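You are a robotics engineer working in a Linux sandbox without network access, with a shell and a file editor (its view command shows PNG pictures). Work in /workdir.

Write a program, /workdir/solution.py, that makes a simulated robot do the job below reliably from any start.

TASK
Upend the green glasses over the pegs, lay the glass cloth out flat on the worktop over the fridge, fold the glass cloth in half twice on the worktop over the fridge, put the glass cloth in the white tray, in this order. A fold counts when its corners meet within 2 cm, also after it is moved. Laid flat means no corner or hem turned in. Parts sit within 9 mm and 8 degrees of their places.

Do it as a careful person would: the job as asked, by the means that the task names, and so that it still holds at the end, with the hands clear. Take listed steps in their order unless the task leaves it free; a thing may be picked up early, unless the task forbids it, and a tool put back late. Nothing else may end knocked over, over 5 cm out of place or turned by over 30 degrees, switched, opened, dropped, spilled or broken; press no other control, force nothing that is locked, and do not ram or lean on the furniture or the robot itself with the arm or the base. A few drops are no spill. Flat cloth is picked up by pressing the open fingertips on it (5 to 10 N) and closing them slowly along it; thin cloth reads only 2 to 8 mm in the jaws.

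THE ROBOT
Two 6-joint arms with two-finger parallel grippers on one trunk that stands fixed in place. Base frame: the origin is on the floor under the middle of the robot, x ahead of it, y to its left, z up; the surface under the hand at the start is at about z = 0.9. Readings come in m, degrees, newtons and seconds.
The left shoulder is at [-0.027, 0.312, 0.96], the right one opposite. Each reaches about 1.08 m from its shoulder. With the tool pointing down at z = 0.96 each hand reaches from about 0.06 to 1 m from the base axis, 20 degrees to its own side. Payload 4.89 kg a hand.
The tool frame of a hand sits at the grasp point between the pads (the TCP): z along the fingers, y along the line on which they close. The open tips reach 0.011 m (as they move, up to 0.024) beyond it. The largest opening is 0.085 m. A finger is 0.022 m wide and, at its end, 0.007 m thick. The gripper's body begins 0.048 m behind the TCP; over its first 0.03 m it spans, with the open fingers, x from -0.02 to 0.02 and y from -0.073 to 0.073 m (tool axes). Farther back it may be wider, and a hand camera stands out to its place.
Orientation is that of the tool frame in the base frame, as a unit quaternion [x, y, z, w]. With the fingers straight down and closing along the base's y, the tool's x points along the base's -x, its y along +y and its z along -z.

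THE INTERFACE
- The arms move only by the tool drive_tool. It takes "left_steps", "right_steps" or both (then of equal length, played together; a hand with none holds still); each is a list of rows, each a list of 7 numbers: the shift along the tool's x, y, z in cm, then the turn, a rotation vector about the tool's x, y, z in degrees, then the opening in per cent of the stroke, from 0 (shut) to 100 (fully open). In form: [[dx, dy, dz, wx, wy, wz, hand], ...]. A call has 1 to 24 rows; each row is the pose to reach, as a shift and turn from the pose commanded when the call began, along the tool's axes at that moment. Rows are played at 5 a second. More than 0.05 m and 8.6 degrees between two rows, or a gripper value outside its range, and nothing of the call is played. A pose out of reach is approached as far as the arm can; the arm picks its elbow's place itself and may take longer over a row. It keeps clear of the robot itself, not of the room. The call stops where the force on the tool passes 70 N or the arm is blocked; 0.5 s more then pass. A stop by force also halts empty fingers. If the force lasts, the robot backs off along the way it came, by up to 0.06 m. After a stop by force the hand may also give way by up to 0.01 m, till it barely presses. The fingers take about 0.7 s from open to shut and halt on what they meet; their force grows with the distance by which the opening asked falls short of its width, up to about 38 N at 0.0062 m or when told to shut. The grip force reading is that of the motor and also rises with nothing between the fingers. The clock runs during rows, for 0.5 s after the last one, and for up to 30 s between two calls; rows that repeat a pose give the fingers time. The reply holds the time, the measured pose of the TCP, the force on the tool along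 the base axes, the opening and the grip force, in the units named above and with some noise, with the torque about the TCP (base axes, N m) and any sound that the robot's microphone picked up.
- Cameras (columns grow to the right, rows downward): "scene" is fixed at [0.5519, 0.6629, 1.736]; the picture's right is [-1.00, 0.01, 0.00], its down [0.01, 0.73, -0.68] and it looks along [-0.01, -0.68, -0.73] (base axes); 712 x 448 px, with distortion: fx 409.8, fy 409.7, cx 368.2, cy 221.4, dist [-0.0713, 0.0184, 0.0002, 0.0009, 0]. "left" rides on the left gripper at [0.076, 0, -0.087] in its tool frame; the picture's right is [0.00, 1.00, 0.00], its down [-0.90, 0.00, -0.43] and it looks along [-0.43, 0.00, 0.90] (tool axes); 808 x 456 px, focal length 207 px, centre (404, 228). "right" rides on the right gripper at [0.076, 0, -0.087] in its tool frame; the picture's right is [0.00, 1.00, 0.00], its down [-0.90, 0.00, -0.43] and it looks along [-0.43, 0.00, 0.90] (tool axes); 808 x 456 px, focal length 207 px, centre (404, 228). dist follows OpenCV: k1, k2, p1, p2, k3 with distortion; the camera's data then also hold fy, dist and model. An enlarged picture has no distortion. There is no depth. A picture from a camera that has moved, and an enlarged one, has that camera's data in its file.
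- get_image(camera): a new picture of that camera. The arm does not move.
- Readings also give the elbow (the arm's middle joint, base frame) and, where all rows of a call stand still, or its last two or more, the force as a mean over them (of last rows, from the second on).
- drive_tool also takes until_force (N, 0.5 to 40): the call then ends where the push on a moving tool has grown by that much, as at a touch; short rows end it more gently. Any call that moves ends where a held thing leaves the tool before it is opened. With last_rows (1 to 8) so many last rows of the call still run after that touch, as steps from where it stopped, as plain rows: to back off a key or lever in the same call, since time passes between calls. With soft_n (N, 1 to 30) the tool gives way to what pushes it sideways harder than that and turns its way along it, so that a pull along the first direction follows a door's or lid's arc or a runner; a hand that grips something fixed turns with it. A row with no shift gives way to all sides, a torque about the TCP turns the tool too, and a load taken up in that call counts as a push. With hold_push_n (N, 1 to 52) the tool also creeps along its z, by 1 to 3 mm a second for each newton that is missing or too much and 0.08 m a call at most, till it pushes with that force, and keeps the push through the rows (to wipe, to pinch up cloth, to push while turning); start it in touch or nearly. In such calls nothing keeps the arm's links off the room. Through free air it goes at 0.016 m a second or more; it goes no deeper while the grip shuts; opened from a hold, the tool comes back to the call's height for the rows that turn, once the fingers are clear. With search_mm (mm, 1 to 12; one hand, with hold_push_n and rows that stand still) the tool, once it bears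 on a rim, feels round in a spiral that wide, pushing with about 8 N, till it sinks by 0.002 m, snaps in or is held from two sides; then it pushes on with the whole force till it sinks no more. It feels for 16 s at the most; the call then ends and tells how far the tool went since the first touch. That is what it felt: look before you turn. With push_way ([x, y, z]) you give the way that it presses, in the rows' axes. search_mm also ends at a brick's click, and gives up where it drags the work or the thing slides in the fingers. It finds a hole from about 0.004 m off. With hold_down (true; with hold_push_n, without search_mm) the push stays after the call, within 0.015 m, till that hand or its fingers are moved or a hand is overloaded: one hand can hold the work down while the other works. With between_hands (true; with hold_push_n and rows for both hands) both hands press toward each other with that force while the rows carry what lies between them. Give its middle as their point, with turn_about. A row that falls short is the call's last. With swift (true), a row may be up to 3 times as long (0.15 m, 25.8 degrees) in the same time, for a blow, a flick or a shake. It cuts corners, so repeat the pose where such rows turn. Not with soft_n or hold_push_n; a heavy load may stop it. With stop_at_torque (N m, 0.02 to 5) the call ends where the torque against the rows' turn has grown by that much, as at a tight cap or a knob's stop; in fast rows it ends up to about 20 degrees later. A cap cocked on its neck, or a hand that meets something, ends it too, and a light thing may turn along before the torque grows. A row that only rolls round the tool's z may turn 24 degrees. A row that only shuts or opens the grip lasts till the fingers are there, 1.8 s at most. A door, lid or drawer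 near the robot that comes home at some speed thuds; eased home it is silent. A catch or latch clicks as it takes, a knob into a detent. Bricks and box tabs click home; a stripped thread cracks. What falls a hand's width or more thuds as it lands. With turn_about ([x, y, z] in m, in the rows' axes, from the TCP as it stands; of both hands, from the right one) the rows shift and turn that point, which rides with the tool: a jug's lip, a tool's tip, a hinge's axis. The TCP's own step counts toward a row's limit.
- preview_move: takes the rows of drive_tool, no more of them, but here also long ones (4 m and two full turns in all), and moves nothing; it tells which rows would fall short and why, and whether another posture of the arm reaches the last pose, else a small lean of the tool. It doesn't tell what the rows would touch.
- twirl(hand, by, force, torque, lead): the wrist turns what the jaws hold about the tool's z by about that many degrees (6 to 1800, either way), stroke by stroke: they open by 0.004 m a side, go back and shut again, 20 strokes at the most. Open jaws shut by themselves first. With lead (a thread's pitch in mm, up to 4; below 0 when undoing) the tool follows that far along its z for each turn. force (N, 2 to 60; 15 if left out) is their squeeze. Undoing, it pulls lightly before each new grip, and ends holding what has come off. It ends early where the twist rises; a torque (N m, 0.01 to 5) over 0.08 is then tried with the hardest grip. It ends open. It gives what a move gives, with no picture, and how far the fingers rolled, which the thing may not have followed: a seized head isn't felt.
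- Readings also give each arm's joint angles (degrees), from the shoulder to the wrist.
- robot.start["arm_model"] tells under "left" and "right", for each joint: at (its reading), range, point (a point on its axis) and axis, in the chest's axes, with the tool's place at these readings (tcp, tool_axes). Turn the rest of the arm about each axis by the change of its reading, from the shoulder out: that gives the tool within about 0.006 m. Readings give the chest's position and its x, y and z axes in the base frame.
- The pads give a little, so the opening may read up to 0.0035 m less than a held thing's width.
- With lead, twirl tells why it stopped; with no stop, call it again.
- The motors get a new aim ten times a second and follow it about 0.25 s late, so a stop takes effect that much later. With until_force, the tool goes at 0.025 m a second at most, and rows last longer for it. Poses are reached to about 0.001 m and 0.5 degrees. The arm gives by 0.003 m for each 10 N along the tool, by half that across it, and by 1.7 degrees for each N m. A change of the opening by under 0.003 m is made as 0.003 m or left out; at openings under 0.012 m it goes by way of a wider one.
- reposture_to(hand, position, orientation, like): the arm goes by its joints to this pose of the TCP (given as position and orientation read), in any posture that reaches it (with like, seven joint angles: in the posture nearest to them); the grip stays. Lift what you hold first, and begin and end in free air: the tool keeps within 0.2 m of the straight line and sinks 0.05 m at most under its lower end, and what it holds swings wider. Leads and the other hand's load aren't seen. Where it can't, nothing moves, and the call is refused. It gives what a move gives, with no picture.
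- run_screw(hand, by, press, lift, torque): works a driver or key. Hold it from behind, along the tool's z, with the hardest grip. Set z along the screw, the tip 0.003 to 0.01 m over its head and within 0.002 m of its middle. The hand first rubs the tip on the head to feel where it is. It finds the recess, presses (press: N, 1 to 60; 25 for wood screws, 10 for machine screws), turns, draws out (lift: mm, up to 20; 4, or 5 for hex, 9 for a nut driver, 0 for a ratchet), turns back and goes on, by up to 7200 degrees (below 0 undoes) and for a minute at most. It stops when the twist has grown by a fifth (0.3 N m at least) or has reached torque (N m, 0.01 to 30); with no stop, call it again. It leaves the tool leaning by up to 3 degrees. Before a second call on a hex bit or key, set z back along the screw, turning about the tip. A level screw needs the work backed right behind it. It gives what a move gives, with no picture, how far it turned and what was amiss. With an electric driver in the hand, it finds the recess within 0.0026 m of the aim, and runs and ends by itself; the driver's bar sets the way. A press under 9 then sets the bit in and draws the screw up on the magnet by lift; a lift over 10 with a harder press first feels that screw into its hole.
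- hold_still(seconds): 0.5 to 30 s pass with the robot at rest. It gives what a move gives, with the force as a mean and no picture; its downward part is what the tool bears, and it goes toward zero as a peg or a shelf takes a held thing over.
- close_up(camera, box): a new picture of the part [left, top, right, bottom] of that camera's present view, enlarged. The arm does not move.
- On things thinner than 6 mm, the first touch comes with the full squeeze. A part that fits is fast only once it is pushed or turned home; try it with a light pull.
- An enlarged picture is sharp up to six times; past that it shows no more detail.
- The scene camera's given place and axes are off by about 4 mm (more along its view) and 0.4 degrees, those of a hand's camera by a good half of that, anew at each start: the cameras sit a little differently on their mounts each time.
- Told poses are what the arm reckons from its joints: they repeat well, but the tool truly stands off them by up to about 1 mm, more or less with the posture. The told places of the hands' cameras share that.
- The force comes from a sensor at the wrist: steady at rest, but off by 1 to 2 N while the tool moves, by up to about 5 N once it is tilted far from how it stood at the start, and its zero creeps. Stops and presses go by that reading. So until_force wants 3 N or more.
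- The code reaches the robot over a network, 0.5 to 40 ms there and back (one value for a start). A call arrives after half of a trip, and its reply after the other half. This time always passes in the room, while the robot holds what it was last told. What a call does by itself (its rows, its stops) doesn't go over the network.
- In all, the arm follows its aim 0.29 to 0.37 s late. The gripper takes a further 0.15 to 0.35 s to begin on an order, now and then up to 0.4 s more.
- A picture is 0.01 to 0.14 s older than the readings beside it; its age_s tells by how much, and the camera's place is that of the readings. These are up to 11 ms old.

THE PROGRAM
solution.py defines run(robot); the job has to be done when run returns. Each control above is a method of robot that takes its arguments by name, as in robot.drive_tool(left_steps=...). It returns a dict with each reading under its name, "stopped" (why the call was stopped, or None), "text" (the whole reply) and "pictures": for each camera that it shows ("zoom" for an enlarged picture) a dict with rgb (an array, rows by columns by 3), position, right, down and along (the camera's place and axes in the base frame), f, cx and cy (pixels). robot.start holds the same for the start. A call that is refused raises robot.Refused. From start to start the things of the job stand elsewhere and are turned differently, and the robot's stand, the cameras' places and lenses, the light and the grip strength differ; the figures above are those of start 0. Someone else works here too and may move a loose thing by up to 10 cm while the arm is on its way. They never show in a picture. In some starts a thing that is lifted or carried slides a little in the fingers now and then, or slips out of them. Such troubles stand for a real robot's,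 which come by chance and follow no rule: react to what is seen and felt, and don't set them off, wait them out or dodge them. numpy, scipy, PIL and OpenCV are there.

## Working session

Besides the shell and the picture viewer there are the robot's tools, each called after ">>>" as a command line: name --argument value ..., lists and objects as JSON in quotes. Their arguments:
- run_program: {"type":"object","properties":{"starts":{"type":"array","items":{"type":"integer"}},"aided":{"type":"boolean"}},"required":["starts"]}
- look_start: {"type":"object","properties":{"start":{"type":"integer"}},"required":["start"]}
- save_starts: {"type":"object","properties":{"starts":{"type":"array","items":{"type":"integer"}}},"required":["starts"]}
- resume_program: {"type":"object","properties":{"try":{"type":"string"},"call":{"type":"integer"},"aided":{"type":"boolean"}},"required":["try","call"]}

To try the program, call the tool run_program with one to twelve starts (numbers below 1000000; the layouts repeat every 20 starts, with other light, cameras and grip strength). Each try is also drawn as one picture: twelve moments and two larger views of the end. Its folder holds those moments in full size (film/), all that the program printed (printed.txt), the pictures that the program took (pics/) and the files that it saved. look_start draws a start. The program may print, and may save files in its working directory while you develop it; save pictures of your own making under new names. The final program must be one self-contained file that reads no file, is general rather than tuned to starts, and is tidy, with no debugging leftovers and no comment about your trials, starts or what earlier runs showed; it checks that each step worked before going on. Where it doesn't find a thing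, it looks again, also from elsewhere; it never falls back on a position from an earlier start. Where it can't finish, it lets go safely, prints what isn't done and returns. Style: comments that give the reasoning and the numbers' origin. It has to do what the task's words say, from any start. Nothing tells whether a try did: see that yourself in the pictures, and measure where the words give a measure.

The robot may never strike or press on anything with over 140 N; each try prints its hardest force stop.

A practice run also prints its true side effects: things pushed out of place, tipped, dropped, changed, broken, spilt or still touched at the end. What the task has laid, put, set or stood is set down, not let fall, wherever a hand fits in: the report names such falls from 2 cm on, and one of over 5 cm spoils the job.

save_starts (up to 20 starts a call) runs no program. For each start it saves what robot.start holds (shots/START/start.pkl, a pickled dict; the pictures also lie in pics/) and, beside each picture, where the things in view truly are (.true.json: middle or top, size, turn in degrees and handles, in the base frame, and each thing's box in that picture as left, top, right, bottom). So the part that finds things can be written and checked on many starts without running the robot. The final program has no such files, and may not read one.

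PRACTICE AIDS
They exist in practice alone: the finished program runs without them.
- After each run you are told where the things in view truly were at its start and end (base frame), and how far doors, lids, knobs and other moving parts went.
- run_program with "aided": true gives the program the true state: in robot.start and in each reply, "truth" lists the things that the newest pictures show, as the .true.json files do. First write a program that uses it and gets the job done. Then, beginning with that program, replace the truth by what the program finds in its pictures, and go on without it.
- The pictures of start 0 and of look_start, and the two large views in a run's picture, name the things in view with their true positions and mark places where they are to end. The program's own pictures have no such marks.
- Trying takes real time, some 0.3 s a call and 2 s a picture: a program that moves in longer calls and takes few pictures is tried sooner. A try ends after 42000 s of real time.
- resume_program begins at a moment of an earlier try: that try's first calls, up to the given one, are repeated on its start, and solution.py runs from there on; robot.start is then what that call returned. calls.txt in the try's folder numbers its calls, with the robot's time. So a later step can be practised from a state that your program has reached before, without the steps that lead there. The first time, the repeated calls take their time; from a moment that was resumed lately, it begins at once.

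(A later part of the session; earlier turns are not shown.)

>>> run_program --starts '[44,45,46,47,48,49,50,51,52,53,54,58]' --aided true

```text
start 44: the program ran to its end; ended at 388 s after 205 calls; force stops 0; side effects: glass cloth on the floor; picture: runs/050_start44/film.png
truly, at the start (base frame, m): peg board middle [0.8, -0.303, 0.947], turned -80.0 degrees; green juice glass middle [0.633, -0.139, 0.97], turned -89.0 degrees; green juice glass middle [0.636, -0.252, 0.97], turned -70.0 degrees; green juice glass middle [0.644, -0.331, 0.97], turned -106.0 degrees; green juice glass middle [0.671, -0.432, 0.97], turned -98.0 degrees; green juice glass middle [0.706, -0.538, 0.97], turned -93.0 degrees; glass cloth middle [0.473, -0.271, 0.916], its own corners [[0.364, -0.347, 0.901], [0.594, -0.36, 0.903], [0.588, -0.198, 0.901], [0.357, -0.215, 0.901]], 28% lying open; worktop over the fridge top [0.57, 0.06, 0.9], turned -90.0 degrees; cloth tray top [0.488, -0.484, 0.904], turned 3.0 degrees; white tray middle [0.488, -0.484, 0.915], turned 3.0 degrees
truly, at the end (base frame, m): peg board middle [0.799, -0.303, 0.947], turned -80.0 degrees; green juice glass middle [0.807, -0.371, 0.986], turned -171.0 degrees; green juice glass middle [0.795, -0.304, 0.986], turned -169.0 degrees; green juice glass middle [0.783, -0.232, 0.986], turned -154.0 degrees; green juice glass middle [0.819, -0.44, 0.986], turned -150.0 degrees; green juice glass middle [0.769, -0.166, 0.986], turned -166.0 degrees; glass cloth middle [0.296, 0.073, 0.017], its own corners [[0.266, 0.083, 0.006], [0.235, 0.24, 0.023], [0.261, 0.053, 0.058], [0.251, -0.13, 0.002]], 24% lying open; worktop over the fridge top [0.57, 0.06, 0.9], turned -90.0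 degrees; cloth tray top [0.488, -0.484, 0.904], turned 3.0 degrees; small wine glass middle [0.62, 0.495, 0.976], turned -90.0 degrees; teaspoon middle [0.65, 0.415, 0.907], turned -4.0 degrees; white tray middle [0.488, -0.484, 0.915], turned 3.0 degrees; kitchen scale tare button middle [0.864, 0.205, 0.919], slid to -0.0 (shut 0.0, open 0.002)
truly, parts that move: kitchen scale tare button slides from 0 (shut) to 2 (open) mm: -0 at the start, -0 to -0 on the way, -0 at the end; fridge wall switch turns from 0 (shut) to 14 (open) degrees: -0 at the start, -0 to -0 on the way, -0 at the end; kettle switch turns from 0 (shut) to 14 (open) degrees: 0 at the start, 0 to 0 on the way, 0 at the end
TROUBLE Trouble('the cloth is not in sight') 388

start 45: the program ran to its end; ended at 532 s after 304 calls; force stops 0; side effects: glass cloth on the floor; picture: runs/050_start45/film.png
truly, at the start (base frame, m): peg board middle [0.778, -0.285, 0.947], turned -85.0 degrees; green juice glass middle [0.666, -0.119, 0.97], turned -74.0 degrees; green juice glass middle [0.677, -0.292, 0.97], turned -89.0 degrees; green juice glass middle [0.66, -0.365, 0.97], turned -89.0 degrees; green juice glass middle [0.667, -0.444, 0.97], turned -97.0 degrees; green juice glass middle [0.699, -0.557, 0.97], turned -88.0 degrees; glass cloth middle [0.473, -0.271, 0.916], its own corners [[0.364, -0.347, 0.901], [0.594, -0.361, 0.903], [0.588, -0.199, 0.901], [0.357, -0.215, 0.901]], 28% lying open; worktop over the fridge top [0.57, 0.06, 0.9], turned -90.0 degrees; cloth tray top [0.481, -0.485, 0.904], turned 0.0 degrees; white tray middle [0.481, -0.485, 0.915], turned 0.0 degrees
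truly, at the end (base frame, m): peg board middle [0.778, -0.285, 0.947], turned -85.0 degrees; green juice glass middle [0.772, -0.217, 0.986], turned 175.0 degrees; green juice glass middle [0.775, -0.286, 0.986], turned -93.0 degrees; green juice glass middle [0.79, -0.425, 0.986], turned -67.0 degrees; green juice glass middle [0.784, -0.358, 0.986], turned 153.0 degrees; green juice glass middle [0.766, -0.146, 0.986], turned 178.0 degrees; worktop over the fridge top [0.57, 0.06, 0.9], turned -90.0 degrees; cloth tray top [0.481, -0.485, 0.904], turned 0.0 degrees; small wine glass middle [0.62, 0.495, 0.976], turned -90.0 degrees; teaspoon middle [0.65, 0.415, 0.907], turned -4.0 degrees; dimpled highball glass middle [0.625, 0.61, 0.968], turned -70.0 degrees; coaster middle [0.765, 0.53, 0.903], turned -82.0 degrees; white tray middle [0.481, -0.485, 0.915], turned 0.0 degrees; kettle switch middle [0.834, 0.492, 0.938], turned to 0.0 degrees (shut 0.0, open 14.0); mug middle [0.645, 0.725, 0.947], turned -160.0 degrees; kitchen scale tare button middle [0.864, 0.205, 0.919], slid to -0.0 (shut 0.0, open 0.002)
truly, parts that move: kitchen scale tare button slides from 0 (shut) to 2 (open) mm: -0 at the start, -0 to -0 on the way, -0 at the end; fridge wall switch turns from 0 (shut) to 14 (open) degrees: -0 at the start, -0 to -0 on the way, -0 at the end; kettle switch turns from 0 (shut) to 14 (open) degrees: 0 at the start, 0 to 0 on the way, 0 at the end; top right counter drawer slides from 0 (shut) to 655 (open) mm: 0 at the start, 0 to 0 on the way, 0 at the end
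TROUBLE Trouble('the cloth does not come flat') 532

start 46: the program ran to its end; ended at 508 s after 293 calls; force stops 0; side effects: glass cloth on the floor; picture: runs/050_start46/film.png
truly, at the start (base frame, m): peg board middle [0.842, -0.25, 0.947], turned -95.0 degrees; green juice glass middle [0.573, -0.119, 0.97], turned -103.0 degrees; green juice glass middle [0.634, -0.285, 0.97], turned -99.0 degrees; green juice glass middle [0.738, -0.34, 0.97], turned -130.0 degrees; green juice glass middle [0.707, -0.425, 0.97], turned -96.0 degrees; green juice glass middle [0.741, -0.53, 0.97], turned -116.0 degrees; glass cloth middle [0.473, -0.271, 0.916], its own corners [[0.364, -0.347, 0.901], [0.594, -0.361, 0.903], [0.588, -0.199, 0.901], [0.357, -0.215, 0.901]], 28% lying open; worktop over the fridge top [0.57, 0.06, 0.9], turned -90.0 degrees; cloth tray top [0.48, -0.478, 0.904], turned 2.0 degrees; white tray middle [0.48, -0.478, 0.915], turned 2.0 degrees
truly, at the end (base frame, m): peg board middle [0.842, -0.25, 0.947], turned -95.0 degrees; green juice glass middle [0.827, -0.393, 0.986], turned -77.0 degrees; green juice glass middle [0.834, -0.323, 0.986], turned 4.0 degrees; green juice glass middle [0.855, -0.113, 0.986], turned -15.0 degrees; green juice glass middle [0.847, -0.183, 0.986], turned -24.0 degrees; green juice glass middle [0.84, -0.253, 0.986], turned -64.0 degrees; worktop over the fridge top [0.57, 0.06, 0.9], turned -90.0 degrees; cloth tray top [0.48, -0.478, 0.904], turned 2.0 degrees; small wine glass middle [0.62, 0.495, 0.976], turned -90.0 degrees; teaspoon middle [0.65, 0.415, 0.907], turned -4.0 degrees; dimpled highball glass middle [0.625, 0.61, 0.968], turned -70.0 degrees; coaster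 middle [0.765, 0.53, 0.903], turned -82.0 degrees; white tray middle [0.48, -0.478, 0.915], turned 2.0 degrees; kettle switch middle [0.834, 0.492, 0.938], turned to 0.0 degrees (shut 0.0, open 14.0); kitchen scale tare button middle [0.864, 0.205, 0.919], slid to -0.0 (shut 0.0, open 0.002); mug middle [0.645, 0.725, 0.947], turned -160.0 degrees
truly, parts that move: kitchen scale tare button slides from 0 (shut) to 2 (open) mm: -0 at the start, -0 to -0 on the way, -0 at the end; fridge wall switch turns from 0 (shut) to 14 (open) degrees: -0 at the start, -0 to -0 on the way, -0 at the end; kettle switch turns from 0 (shut) to 14 (open) degrees: 0 at the start, 0 to 0 on the way, 0 at the end; second right counter drawer slides from 0 (shut) to 655 (open) mm: 0 at the start, 0 to 0 on the way, 0 at the end
TROUBLE Trouble('the cloth does not come flat') 508

start 47: the program ran to its end; ended at 594 s after 341 calls; force stops 0; side effects: glass cloth is still touched; picture: runs/050_start47/film.png
truly, at the start (base frame, m): peg board middle [0.789, -0.341, 0.947], turned -89.0 degrees; green juice glass middle [0.657, -0.084, 0.97], turned -127.0 degrees; green juice glass middle [0.692, -0.269, 0.97], turned -107.0 degrees; green juice glass middle [0.696, -0.351, 0.97], turned -88.0 degrees; green juice glass middle [0.704, -0.443, 0.97], turned -85.0 degrees; green juice glass middle [0.676, -0.528, 0.97], turned -77.0 degrees; glass cloth middle [0.473, -0.271, 0.916], its own corners [[0.364, -0.347, 0.901], [0.594, -0.36, 0.903], [0.588, -0.198, 0.901], [0.357, -0.215, 0.901]], 28% lying open; worktop over the fridge top [0.57, 0.06, 0.9], turned -90.0 degrees; cloth tray top [0.496, -0.486, 0.904], turned 0.0 degrees; white tray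 middle [0.496, -0.486, 0.915], turned 0.0 degrees
truly, at the end (base frame, m): peg board middle [0.789, -0.341, 0.947], turned -89.0 degrees; green juice glass middle [0.788, -0.2, 0.986], turned -47.0 degrees; green juice glass middle [0.79, -0.34, 0.986], turned -135.0 degrees; green juice glass middle [0.793, -0.413, 0.986], turned 175.0 degrees; green juice glass middle [0.792, -0.479, 0.986], turned 146.0 degrees; green juice glass middle [0.789, -0.272, 0.986], turned 115.0 degrees; glass cloth middle [0.361, 0.085, 0.882], its own corners [[0.268, -0.162, 0.901], [0.289, 0.225, 0.739], [0.419, 0.341, 0.901], [0.541, -0.072, 0.912]], 72% lying open; worktop over the fridge top [0.57, 0.06, 0.9], turned -90.0 degrees; cloth tray top [0.496, -0.486, 0.904], turned 0.0 degrees; white tray middle [0.496, -0.486, 0.915], turned 0.0 degrees; small wine glass middle [0.62, 0.495, 0.976], turned -90.0 degrees; teaspoon middle [0.65, 0.415, 0.907], turned -4.0 degrees
truly, parts that move: kitchen scale tare button slides from 0 (shut) to 2 (open) mm: -0 at the start, -0 to -0 on the way, -0 at the end; fridge wall switch turns from 0 (shut) to 14 (open) degrees: -0 at the start, -0 to -0 on the way, -0 at the end; kettle switch turns from 0 (shut) to 14 (open) degrees: 0 at the start, 0 to 0 on the way, 0 at the end
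glass: the right hand holds no glass
TROUBLE Trouble('the cloth does not come flat') 594

start 48: the program ran to its end; ended at 479 s after 282 calls; force stops 0; side effects: glass cloth on the floor; picture: runs/050_start48/film.png
truly, at the start (base frame, m): peg board middle [0.878, -0.253, 0.947], turned -71.0 degrees; green juice glass middle [0.691, -0.169, 0.97], turned -112.0 degrees; green juice glass middle [0.734, -0.26, 0.97], turned -104.0 degrees; green juice glass middle [0.724, -0.355, 0.97], turned -76.0 degrees; green juice glass middle [0.701, -0.437, 0.97], turned -95.0 degrees; green juice glass middle [0.667, -0.529, 0.97], turned -84.0 degrees; glass cloth middle [0.473, -0.271, 0.916], its own corners [[0.364, -0.347, 0.901], [0.594, -0.36, 0.903], [0.588, -0.198, 0.901], [0.357, -0.215, 0.901]], 28% lying open; worktop over the fridge top [0.57, 0.06, 0.9], turned -90.0 degrees; cloth tray top [0.484, -0.485, 0.904], turned 3.0 degrees; white tray middle [0.484, -0.485, 0.915], turned 3.0 degrees
truly, at the end (base frame, m): peg board middle [0.878, -0.253, 0.947], turned -71.0 degrees; green juice glass middle [0.925, -0.385, 0.986], turned -77.0 degrees; green juice glass middle [0.857, -0.187, 0.986], turned -135.0 degrees; green juice glass middle [0.903, -0.32, 0.986], turned -113.0 degrees; green juice glass middle [0.879, -0.252, 0.986], turned 163.0 degrees; green juice glass middle [0.834, -0.122, 0.986], turned 145.0 degrees; worktop over the fridge top [0.57, 0.06, 0.9], turned -90.0 degrees; cloth tray top [0.484, -0.485, 0.904], turned 3.0 degrees; small wine glass middle [0.62, 0.495, 0.976], turned -90.0 degrees; teaspoon middle [0.65, 0.415, 0.907], turned -4.0 degrees; dimpled highball glass middle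 [0.625, 0.61, 0.968], turned -70.0 degrees; coaster middle [0.765, 0.53, 0.903], turned -82.0 degrees; white tray middle [0.484, -0.485, 0.915], turned 3.0 degrees; kettle switch middle [0.833, 0.493, 0.938], turned to 0.0 degrees (shut 0.0, open 14.0); mug middle [0.645, 0.725, 0.947], turned -160.0 degrees; kitchen scale tare button middle [0.864, 0.205, 0.919], slid to -0.0 (shut 0.0, open 0.002)
truly, parts that move: fridge wall switch turns from 0 (shut) to 14 (open) degrees: -0 at the start, -0 to -0 on the way, -0 at the end; kitchen scale tare button slides from 0 (shut) to 2 (open) mm: -0 at the start, -0 to -0 on the way, -0 at the end; kettle switch turns from 0 (shut) to 14 (open) degrees: 0 at the start, 0 to 0 on the way, 0 at the end
TROUBLE Trouble('the cloth does not come flat') 479

start 49: the program ran to its end; ended at 552 s after 321 calls; force stops 0; side effects: glass cloth is still touched; picture: runs/050_start49/film.png
truly, at the start (base frame, m): peg board middle [0.872, -0.307, 0.947], turned -106.0 degrees; green juice glass middle [0.566, -0.104, 0.97], turned -54.0 degrees; green juice glass middle [0.739, -0.254, 0.97], turned -87.0 degrees; green juice glass middle [0.713, -0.361, 0.97], turned -125.0 degrees; green juice glass middle [0.716, -0.437, 0.97], turned -89.0 degrees; green juice glass middle [0.696, -0.531, 0.97], turned -107.0 degrees; glass cloth middle [0.473, -0.271, 0.916], its own corners [[0.364, -0.347, 0.901], [0.594, -0.36, 0.903], [0.588, -0.198, 0.901], [0.357, -0.215, 0.901]], 28% lying open; worktop over the fridge top [0.57, 0.06, 0.9], turned -90.0 degrees; cloth tray top [0.48, -0.494, 0.904], turned 0.0 degrees; white tray middle [0.48, -0.494, 0.915], turned 0.0 degrees
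truly, at the end (base frame, m): peg board middle [0.872, -0.307, 0.947], turned -106.0 degrees; green juice glass middle [0.892, -0.24, 0.986], turned -65.0 degrees; green juice glass middle [0.913, -0.175, 0.986], turned -74.0 degrees; green juice glass middle [0.851, -0.378, 0.986], turned -133.0 degrees; green juice glass middle [0.831, -0.442, 0.986], turned 150.0 degrees; green juice glass middle [0.87, -0.306, 0.986], turned -81.0 degrees; glass cloth middle [0.49, 0.088, 0.913], its own corners [[0.549, 0.01, 0.901], [0.491, 0.19, 0.901], [0.471, 0.289, 0.901], [0.368, -0.081, 0.901]], 39% lying open; worktop over the fridge top [0.57, 0.06, 0.9], turned -90.0 degrees; cloth tray top [0.48, -0.494, 0.904], turned 0.0 degrees; teaspoon middle [0.65, 0.415, 0.907], turned -4.0 degrees; small wine glass middle [0.62, 0.495, 0.976], turned -90.0 degrees; white tray middle [0.48, -0.494, 0.915], turned 0.0 degrees; dimpled highball glass middle [0.625, 0.61, 0.968], turned -70.0 degrees; coaster middle [0.765, 0.53, 0.903], turned -82.0 degrees; kitchen scale tare button middle [0.864, 0.205, 0.919], slid to -0.0 (shut 0.0, open 0.002); kettle switch middle [0.833, 0.493, 0.938], turned to 0.0 degrees (shut 0.0, open 14.0)
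truly, parts that move: fridge wall switch turns from 0 (shut) to 14 (open) degrees: -0 at the start, -0 to -0 on the way, -0 at the end; kitchen scale tare button slides from 0 (shut) to 2 (open) mm: -0 at the start, -0 to -0 on the way, -0 at the end; kettle switch turns from 0 (shut) to 14 (open) degrees: 0 at the start, 0 to 0 on the way, 0 at the end
TROUBLE Trouble('the cloth does not come flat') 552

start 50: the program ran to its end; ended at 424 s after 237 calls; force stops 0; side effects: glass cloth on the floor; picture: runs/050_start50/film.png
truly, at the start (base frame, m): peg board middle [0.865, -0.294, 0.947], turned -70.0 degrees; green juice glass middle [0.641, -0.114, 0.97], turned -64.0 degrees; green juice glass middle [0.642, -0.263, 0.97], turned -109.0 degrees; green juice glass middle [0.711, -0.337, 0.97], turned -89.0 degrees; green juice glass middle [0.715, -0.406, 0.97], turned -101.0 degrees; green juice glass middle [0.67, -0.508, 0.97], turned -129.0 degrees; glass cloth middle [0.473, -0.271, 0.916], its own corners [[0.364, -0.347, 0.901], [0.594, -0.361, 0.903], [0.588, -0.199, 0.901], [0.357, -0.215, 0.901]], 28% lying open; worktop over the fridge top [0.57, 0.06, 0.9], turned -90.0 degrees; cloth tray top [0.471, -0.481, 0.904], turned 0.0 degrees; white tray middle [0.471, -0.481, 0.915], turned 0.0 degrees
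truly, at the end (base frame, m): peg board middle [0.865, -0.294, 0.947], turned -70.0 degrees; green juice glass middle [0.862, -0.298, 0.986], turned -176.0 degrees; green juice glass middle [0.814, -0.165, 0.986], turned -131.0 degrees; green juice glass middle [0.837, -0.229, 0.986], turned -149.0 degrees; green juice glass middle [0.913, -0.427, 0.986], turned 172.0 degrees; green juice glass middle [0.886, -0.362, 0.986], turned -161.0 degrees; worktop over the fridge top [0.57, 0.06, 0.9], turned -90.0 degrees; cloth tray top [0.471, -0.481, 0.904], turned 0.0 degrees; small wine glass middle [0.62, 0.495, 0.976], turned -90.0 degrees; teaspoon middle [0.65, 0.415, 0.907], turned -4.0 degrees; coaster middle [0.765, 0.53, 0.903], turned -82.0 degrees; white tray middle [0.471, -0.481, 0.915], turned 0.0 degrees; kettle switch middle [0.834, 0.492, 0.938], turned to 0.0 degrees (shut 0.0, open 14.0); kitchen scale tare button middle [0.864, 0.205, 0.919], slid to -0.0 (shut 0.0, open 0.002); kettle middle [0.93, 0.516, 1.014], turned -90.0 degrees
truly, parts that move: kitchen scale tare button slides from 0 (shut) to 2 (open) mm: -0 at the start, -0 to -0 on the way, -0 at the end; fridge wall switch turns from 0 (shut) to 14 (open) degrees: -0 at the start, -0 to -0 on the way, -0 at the end; kettle switch turns from 0 (shut) to 14 (open) degrees: 0 at the start, 0 to 0 on the way, 0 at the end
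TROUBLE Trouble('the cloth does not come flat') 424

start 51: the program ran to its end; ended at 581 s after 348 calls; force stops 0; side effects: none; picture: runs/050_start51/film.png
truly, at the start (base frame, m): peg board middle [0.834, -0.344, 0.947], turned -92.0 degrees; green juice glass middle [0.662, -0.16, 0.97], turned -101.0 degrees; green juice glass middle [0.689, -0.271, 0.97], turned -104.0 degrees; green juice glass middle [0.657, -0.339, 0.97], turned -89.0 degrees; green juice glass middle [0.727, -0.347, 0.97], turned -86.0 degrees; green juice glass middle [0.73, -0.499, 0.97], turned -121.0 degrees; glass cloth middle [0.473, -0.271, 0.916], its own corners [[0.364, -0.347, 0.901], [0.594, -0.36, 0.903], [0.588, -0.198, 0.901], [0.357, -0.215, 0.901]], 28% lying open; worktop over the fridge top [0.57, 0.06, 0.9], turned -90.0 degrees; cloth tray top [0.491, -0.493, 0.904], turned -2.0 degrees; white tray middle [0.491, -0.493, 0.915], turned -2.0 degrees
truly, at the end (base frame, m): peg board middle [0.834, -0.344, 0.947], turned -92.0 degrees; green juice glass middle [0.829, -0.418, 0.986], turned -166.0 degrees; green juice glass middle [0.832, -0.349, 0.986], turned 8.0 degrees; green juice glass middle [0.838, -0.207, 0.986], turned -84.0 degrees; green juice glass middle [0.835, -0.278, 0.986], turned -16.0 degrees; green juice glass middle [0.826, -0.488, 0.986], turned -163.0 degrees; glass cloth middle [0.349, 0.075, 0.872], its own corners [[0.289, -0.168, 0.804], [0.285, 0.252, 0.745], [0.436, 0.314, 0.901], [0.502, -0.115, 0.903]], 63% lying open; worktop over the fridge top [0.57, 0.06, 0.9], turned -90.0 degrees; cloth tray top [0.491, -0.493, 0.904], turned -2.0 degrees; small wine glass middle [0.62, 0.495, 0.976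], turned -90.0 degrees; white tray middle [0.491, -0.493, 0.915], turned -2.0 degrees; teaspoon middle [0.65, 0.415, 0.907], turned -4.0 degrees
truly, parts that move: kitchen scale tare button slides from 0 (shut) to 2 (open) mm: -0 at the start, -0 to -0 on the way, -0 at the end; fridge wall switch turns from 0 (shut) to 14 (open) degrees: -0 at the start, -0 to -0 on the way, -0 at the end; kettle switch turns from 0 (shut) to 14 (open) degrees: 0 at the start, 0 to 0 on the way, 0 at the end
glass: the right hand holds no glass
glass: the right hand holds no glass
TROUBLE Trouble('the cloth does not come flat') 581

start 52: the program ran to its end; ended at 396 s after 228 calls; force stops 0; side effects: glass cloth on the floor; picture: runs/050_start52/film.png
truly, at the start (base frame, m): peg board middle [0.829, -0.344, 0.947], turned -73.0 degrees; green juice glass middle [0.687, -0.064, 0.97], turned -99.0 degrees; green juice glass middle [0.682, -0.258, 0.97], turned -96.0 degrees; green juice glass middle [0.675, -0.36, 0.97], turned -98.0 degrees; green juice glass middle [0.681, -0.441, 0.97], turned -104.0 degrees; green juice glass middle [0.697, -0.538, 0.97], turned -88.0 degrees; glass cloth middle [0.473, -0.271, 0.916], its own corners [[0.364, -0.347, 0.901], [0.594, -0.361, 0.903], [0.588, -0.199, 0.901], [0.357, -0.215, 0.901]], 28% lying open; worktop over the fridge top [0.57, 0.06, 0.9], turned -90.0 degrees; cloth tray top [0.49, -0.482, 0.904], turned -2.0 degrees; white tray middle [0.49, -0.482, 0.915], turned -2.0 degrees
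truly, at the end (base frame, m): peg board middle [0.829, -0.344, 0.947], turned -73.0 degrees; green juice glass middle [0.788, -0.21, 0.986], turned -77.0 degrees; green juice glass middle [0.701, -0.355, 0.924], turned -169.0 degrees; green juice glass middle [0.866, -0.476, 0.986], turned 163.0 degrees; green juice glass middle [0.83, -0.342, 0.986], turned -113.0 degrees; green juice glass middle [0.806, -0.274, 0.986], turned 122.0 degrees; worktop over the fridge top [0.57, 0.06, 0.9], turned -90.0 degrees; cloth tray top [0.49, -0.482, 0.904], turned -2.0 degrees; small wine glass middle [0.62, 0.495, 0.976], turned -90.0 degrees; teaspoon middle [0.65, 0.415, 0.907], turned -4.0 degrees; dimpled highball glass middle [0.625, 0.61, 0.968], turned -70.0 degrees; coaster middle [0.765, 0.53, 0.903], turned -82.0 degrees; white tray middle [0.49, -0.482, 0.915], turned -2.0 degrees; kettle switch middle [0.834, 0.492, 0.938], turned to 0.0 degrees (shut 0.0, open 14.0); mug middle [0.645, 0.725, 0.947], turned -160.0 degrees; kitchen scale tare button middle [0.864, 0.205, 0.919], slid to -0.0 (shut 0.0, open 0.002)
truly, parts that move: kitchen scale tare button slides from 0 (shut) to 2 (open) mm: -0 at the start, -0 to -0 on the way, -0 at the end; fridge wall switch turns from 0 (shut) to 14 (open) degrees: -0 at the start, -0 to -0 on the way, -0 at the end; kettle switch turns from 0 (shut) to 14 (open) degrees: 0 at the start, 0 to 0 on the way, 0 at the end
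glass: the right hand holds no glass
TROUBLE Trouble('the cloth does not come flat') 396

start 53: the program ran to its end; ended at 506 s after 296 calls; force stops 0; side effects: none; picture: runs/050_start53/film.png
truly, at the start (base frame, m): peg board middle [0.845, -0.29, 0.947], turned -100.0 degrees; green juice glass middle [0.584, -0.115, 0.97], turned -110.0 degrees; green juice glass middle [0.643, -0.275, 0.97], turned -62.0 degrees; green juice glass middle [0.675, -0.364, 0.97], turned -103.0 degrees; green juice glass middle [0.708, -0.436, 0.97], turned -80.0 degrees; green juice glass middle [0.69, -0.532, 0.97], turned -65.0 degrees; glass cloth middle [0.473, -0.271, 0.916], its own corners [[0.364, -0.347, 0.901], [0.594, -0.361, 0.903], [0.588, -0.199, 0.901], [0.357, -0.215, 0.901]], 28% lying open; worktop over the fridge top [0.57, 0.06, 0.9], turned -90.0 degrees; cloth tray top [0.484, -0.489, 0.904], turned 4.0 degrees; white tray middle [0.484, -0.489, 0.915], turned 4.0 degrees
truly, at the end (base frame, m): peg board middle [0.845, -0.29, 0.947], turned -100.0 degrees; green juice glass middle [0.82, -0.434, 0.986], turned -102.0 degrees; green juice glass middle [0.831, -0.364, 0.986], turned 163.0 degrees; green juice glass middle [0.858, -0.225, 0.986], turned -39.0 degrees; green juice glass middle [0.867, -0.157, 0.986], turned -149.0 degrees; green juice glass middle [0.846, -0.293, 0.986], turned -116.0 degrees; glass cloth middle [0.469, -0.115, 0.911], its own corners [[0.491, -0.164, 0.902], [0.403, -0.003, 0.901], [0.448, 0.056, 0.901], [0.519, -0.292, 0.901]], 39% lying open; worktop over the fridge top [0.57, 0.06, 0.9], turned -90.0 degrees; cloth tray top [0.484, -0.489, 0.904], turned 4.0 degrees; white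 tray middle [0.484, -0.489, 0.915], turned 4.0 degrees; kitchen scale tare button middle [0.864, 0.205, 0.919], slid to -0.0 (shut 0.0, open 0.002); teaspoon middle [0.65, 0.415, 0.907], turned -4.0 degrees
truly, parts that move: kitchen scale tare button slides from 0 (shut) to 2 (open) mm: -0 at the start, -0 to -0 on the way, -0 at the end; fridge wall switch turns from 0 (shut) to 14 (open) degrees: -0 at the start, -0 to -0 on the way, -0 at the end; kettle switch turns from 0 (shut) to 14 (open) degrees: 0 at the start, 0 to 0 on the way, 0 at the end
TROUBLE Trouble('the cloth does not come flat') 506

start 54: the program ran to its end; ended at 511 s after 291 calls; force stops 0; side effects: glass cloth on the floor; picture: runs/050_start54/film.png
truly, at the start (base frame, m): peg board middle [0.769, -0.394, 0.947], turned -92.0 degrees; green juice glass middle [0.618, -0.175, 0.97], turned -90.0 degrees; green juice glass middle [0.683, -0.269, 0.97], turned -84.0 degrees; green juice glass middle [0.673, -0.343, 0.97], turned -80.0 degrees; green juice glass middle [0.68, -0.437, 0.97], turned -91.0 degrees; green juice glass middle [0.675, -0.551, 0.97], turned -102.0 degrees; glass cloth middle [0.473, -0.271, 0.916], its own corners [[0.364, -0.347, 0.901], [0.594, -0.361, 0.903], [0.588, -0.199, 0.901], [0.357, -0.215, 0.901]], 28% lying open; worktop over the fridge top [0.57, 0.06, 0.9], turned -90.0 degrees; cloth tray top [0.49, -0.488, 0.904], turned 3.0 degrees; white tray middle [0.49, -0.488, 0.915], turned 3.0 degrees
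truly, at the end (base frame, m): peg board middle [0.769, -0.394, 0.947], turned -92.0 degrees; green juice glass middle [0.763, -0.467, 0.986], turned -179.0 degrees; green juice glass middle [0.766, -0.326, 0.986], turned 172.0 degrees; green juice glass middle [0.765, -0.396, 0.986], turned -45.0 degrees; green juice glass middle [0.769, -0.257, 0.986], turned -135.0 degrees; green juice glass middle [0.762, -0.538, 0.986], turned 115.0 degrees; glass cloth middle [0.284, 0.05, 0.014], its own corners [[0.242, -0.213, 0.008], [0.37, 0.08, 0.005], [0.286, 0.296, 0.006], [0.297, 0.014, 0.012]], 26% lying open; worktop over the fridge top [0.57, 0.06, 0.9], turned -90.0 degrees; cloth tray top [0.49, -0.488, 0.904], turned 3.0 degrees; small wine glass middle [0.62, 0.495, 0.976], turned -90.0 degrees; teaspoon middle [0.65, 0.415, 0.907], turned -4.0 degrees; white tray middle [0.49, -0.488, 0.915], turned 3.0 degrees; kitchen scale tare button middle [0.864, 0.205, 0.919], slid to -0.0 (shut 0.0, open 0.002)
truly, parts that move: kitchen scale tare button slides from 0 (shut) to 2 (open) mm: -0 at the start, -0 to -0 on the way, -0 at the end; fridge wall switch turns from 0 (shut) to 14 (open) degrees: -0 at the start, -0 to -0 on the way, -0 at the end; kettle switch turns from 0 (shut) to 14 (open) degrees: 0 at the start, 0 to 0 on the way, 0 at the end
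TROUBLE Trouble('the cloth is not in sight') 511

start 58: the program ran to its end; ended at 555 s after 325 calls; force stops 0; side effects: glass cloth on the floor; picture: runs/050_start58/film.png
truly, at the start (base frame, m): peg board middle [0.769, -0.328, 0.947], turned -91.0 degrees; green juice glass middle [0.58, -0.124, 0.97], turned -59.0 degrees; green juice glass middle [0.683, -0.271, 0.97], turned -103.0 degrees; green juice glass middle [0.687, -0.349, 0.97], turned -93.0 degrees; green juice glass middle [0.677, -0.435, 0.97], turned -100.0 degrees; green juice glass middle [0.681, -0.549, 0.97], turned -73.0 degrees; glass cloth middle [0.473, -0.271, 0.916], its own corners [[0.364, -0.347, 0.901], [0.594, -0.36, 0.903], [0.588, -0.198, 0.901], [0.357, -0.215, 0.901]], 28% lying open; worktop over the fridge top [0.57, 0.06, 0.9], turned -90.0 degrees; cloth tray top [0.482, -0.489, 0.904], turned 2.0 degrees; white tray middle [0.482, -0.489, 0.915], turned 2.0 degrees
truly, at the end (base frame, m): peg board middle [0.769, -0.328, 0.947], turned -91.0 degrees; green juice glass middle [0.766, -0.403, 0.986], turned 150.0 degrees; green juice glass middle [0.77, -0.192, 0.986], turned -77.0 degrees; green juice glass middle [0.767, -0.332, 0.986], turned -157.0 degrees; green juice glass middle [0.77, -0.262, 0.986], turned 160.0 degrees; green juice glass middle [0.768, -0.472, 0.986], turned 114.0 degrees; glass cloth middle [0.297, 0.088, 0.013], its own corners [[0.341, -0.128, 0.001], [0.299, 0.011, 0.051], [0.281, 0.284, 0.001], [0.248, 0.114, 0.02]], 28% lying open; worktop over the fridge top [0.57, 0.06, 0.9], turned -90.0 degrees; cloth tray top [0.482, -0.489, 0.904], turned 2.0 degrees; small wine glass middle [0.62,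 0.495, 0.976], turned -90.0 degrees; teaspoon middle [0.65, 0.415, 0.907], turned -4.0 degrees; dimpled highball glass middle [0.625, 0.61, 0.968], turned -70.0 degrees; coaster middle [0.765, 0.53, 0.903], turned -82.0 degrees; white tray middle [0.482, -0.489, 0.915], turned 2.0 degrees; top right counter drawer middle [0.631, 0.58, 0.77], slid to 0.0 (shut 0.0, open 0.655); kettle switch middle [0.833, 0.493, 0.938], turned to 0.0 degrees (shut 0.0, open 14.0)
truly, parts that move: kitchen scale tare button slides from 0 (shut) to 2 (open) mm: -0 at the start, -0 to -0 on the way, -0 at the end; fridge wall switch turns from 0 (shut) to 14 (open) degrees: -0 at the start, -0 to -0 on the way, -0 at the end; kettle switch turns from 0 (shut) to 14 (open) degrees: 0 at the start, 0 to 0 on the way, 0 at the end; top right counter drawer slides from 0 (shut) to 655 (open) mm: 0 at the start, 0 to 0 on the way, 0 at the end
TROUBLE Trouble('the cloth does not come flat') 555
```

```bash
cd /workdir; for s in 44 45 46 48 49 52 53; do echo "-- $s"; sed -n '/== flat/,$p' runs/050_start$s/log.txt | grep -v "^   S\|dent\|tip\|option\|pinched" | sed 's/survey L([^)]*)w[0-9.]* R([^)]*)w[0-9.]* /s /' | sed -n '4,9p' | cut -c1-150; done
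```

```text
-- 44
   span 0.34 [ 0.5 -1.4 -0.4] [0.1 1.4 0. ]
365 hang L(500,223,360)w2.4 R(500,-123,359)w2.0 T 0.2 (501,-124,343) (510,228,357) (481,284,123) (485,-149,116) 
370 laid L(260,219,9)w2.4 R(260,-122,9)w2.0 T 0.75 (261,-123,-7) (270,224,5) (429,285,1) (477,-146,1) 
374 let go L(260,219,79)w45.1 R(260,-122,78)w45.1 T 0.24 (266,83,-894) (235,240,-877) (261,53,-842) (251,-130,-898) 
382 shoved L(558,190,-1)w86.5 R(558,-90,0)w86.0 T 0.24 (266,83,-894) (235,240,-877) (261,53,-842) (251,-130,-898) 
TROUBLE Trouble('the cloth is not in sight') 388
-- 45
   span 0.347 [-0.1 -1.1  0.1] [-0.1  2.4 -0.5]
359 hang L(501,226,360)w2.1 R(500,-127,360)w2.1 T 0.17 (505,-117,337) (515,235,337) (471,310,121) (497,-122,81) 
364 laid L(257,223,9)w2.1 R(258,-124,9)w2.1 T 0.81 (272,-122,-11) (278,235,-2) (462,319,1) (523,-116,1) 
369 let go L(258,224,80)w45.2 R(258,-124,79)w45.2 T 0.66 (272,-161,-79) (287,245,-153) (443,319,1) (519,-115,1) 
376 shoved L(560,194,1)w85.7 R(559,-93,0)w86.4 T 0.98 (322,-170,3) (283,252,-42) (556,318,1) (626,-113,1) 
382 s T 0.98 (323,-171,3) (286,253,-43) (556,318,1) (627,-113,1) 
-- 46
   span 0.34 [-0.1 -2.2  0.1] [ 0.2  2.5 -1.2]
359 hang L(500,223,360)w2.8 R(500,-124,361)w2.1 T 0.2 (520,-127,352) (511,230,343) (514,297,127) (502,-132,89) 
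364 laid L(260,223,8)w2.8 R(260,-121,7)w1.8 T 0.8 (281,-123,-2) (274,232,-2) (468,307,1) (507,-132,1) 
370 let go L(260,223,78)w45.5 R(260,-120,77)w44.8 T 0.65 (286,-149,-105) (278,264,-139) (461,309,1) (498,-129,1) 
377 shoved L(560,190,1)w85.8 R(559,-90,0)w86.1 T 0.98 (298,-160,1) (280,268,-29) (569,306,1) (605,-128,1) 
382 s T 0.99 (298,-160,1) (276,268,-27) (569,306,1) (606,-128,1) 
-- 48
   span 0.353 [ 0.2 -2.   0.3] [0.  1.8 1. ]
355 hang L(500,230,360)w1.9 R(500,-129,359)w1.9 T 0.17 (517,-131,343) (508,251,352) (471,312,126) (487,-122,81) 
360 laid L(258,228,9)w1.9 R(260,-128,9)w1.9 T 0.8 (277,-131,-8) (266,248,2) (451,325,1) (522,-110,1) 
364 let go L(258,228,79)w45.3 R(260,-128,79)w45.0 T 0.64 (276,-147,-95) (294,263,-156) (442,326,1) (505,-109,1) 
373 shoved L(559,196,1)w85.6 R(559,-96,1)w85.9 T 0.97 (306,-157,4) (292,266,-46) (551,324,1) (612,-107,1) 
378 s T 0.97 (307,-157,4) (290,266,-47) (551,324,1) (612,-107,1) 
-- 49
   span 0.342 [ 0.5 -2.4 -0.3] [-0.5  2.2 -0.5]
354 hang L(500,223,360)w2.0 R(500,-124,360)w2.0 T 0.19 (511,-117,342) (515,232,338) (492,296,127) (485,-131,87) 
359 laid L(261,221,7)w2.0 R(260,-123,8)w2.0 T 0.79 (278,-122,-5) (284,234,-2) (467,304,1) (511,-132,1) 
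363 let go L(261,221,77)w45.2 R(260,-123,77)w44.9 T 0.64 (286,-156,-105) (290,253,-150) (451,304,1) (498,-132,1) 
370 shoved L(560,191,-0)w85.5 R(559,-91,1)w86.1 T 0.98 (299,-168,3) (294,257,-45) (559,304,1) (605,-131,1) 
375 s T 0.98 (299,-168,3) (292,257,-45) (560,304,1) (605,-130,1) 
-- 52
   span 0.339 [ 0.5 -2.6 -0.3] [-0.5  1.9 -0.1]
335 hang L(500,223,360)w2.4 R(500,-122,361)w2.0 T 0.18 (507,-116,345) (509,227,341) (465,306,141) (493,-119,90) 
340 laid L(260,219,7)w2.4 R(259,-123,8)w2.0 T 0.77 (269,-119,-7) (273,227,-6) (447,310,1) (509,-121,1) 
344 let go L(260,219,78)w45.6 R(259,-123,78)w44.8 T 0.28 (241,-145,-875) (255,185,-899) (287,310,-895) (377,-53,-899) 
352 shoved L(559,190,-1)w86.4 R(558,-90,-1)w86.0 T 0.28 (241,-145,-875) (255,185,-899) (287,310,-895) (377,-53,-899) 
358 s T 0.28 (241,-145,-875) (255,185,-899) (287,310,-895) (377,-53,-899) 
-- 53
   span 0.338 [-0.1 -2.1  0.2] [-0.4  2.2 -0.1]
352 hang L(499,222,360)w2.3 R(501,-122,359)w2.1 T 0.17 (508,-118,347) (517,228,348) (428,280,124) (494,-128,89) 
357 laid L(260,222,8)w2.3 R(260,-119,8)w2.1 T 0.8 (269,-118,-4) (279,229,-2) (465,306,1) (511,-131,1) 
361 let go L(260,222,78)w45.2 R(259,-120,78)w44.7 T 0.63 (279,-160,-104) (290,248,-153) (446,305,1) (498,-130,1) 
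369 shoved L(560,190,1)w85.5 R(559,-89,1)w86.1 T 0.97 (300,-174,2) (289,251,-44) (555,303,1) (605,-130,1) 
374 s T 0.97 (300,-174,2) (289,251,-45) (555,303,1) (605,-130,1) 
```

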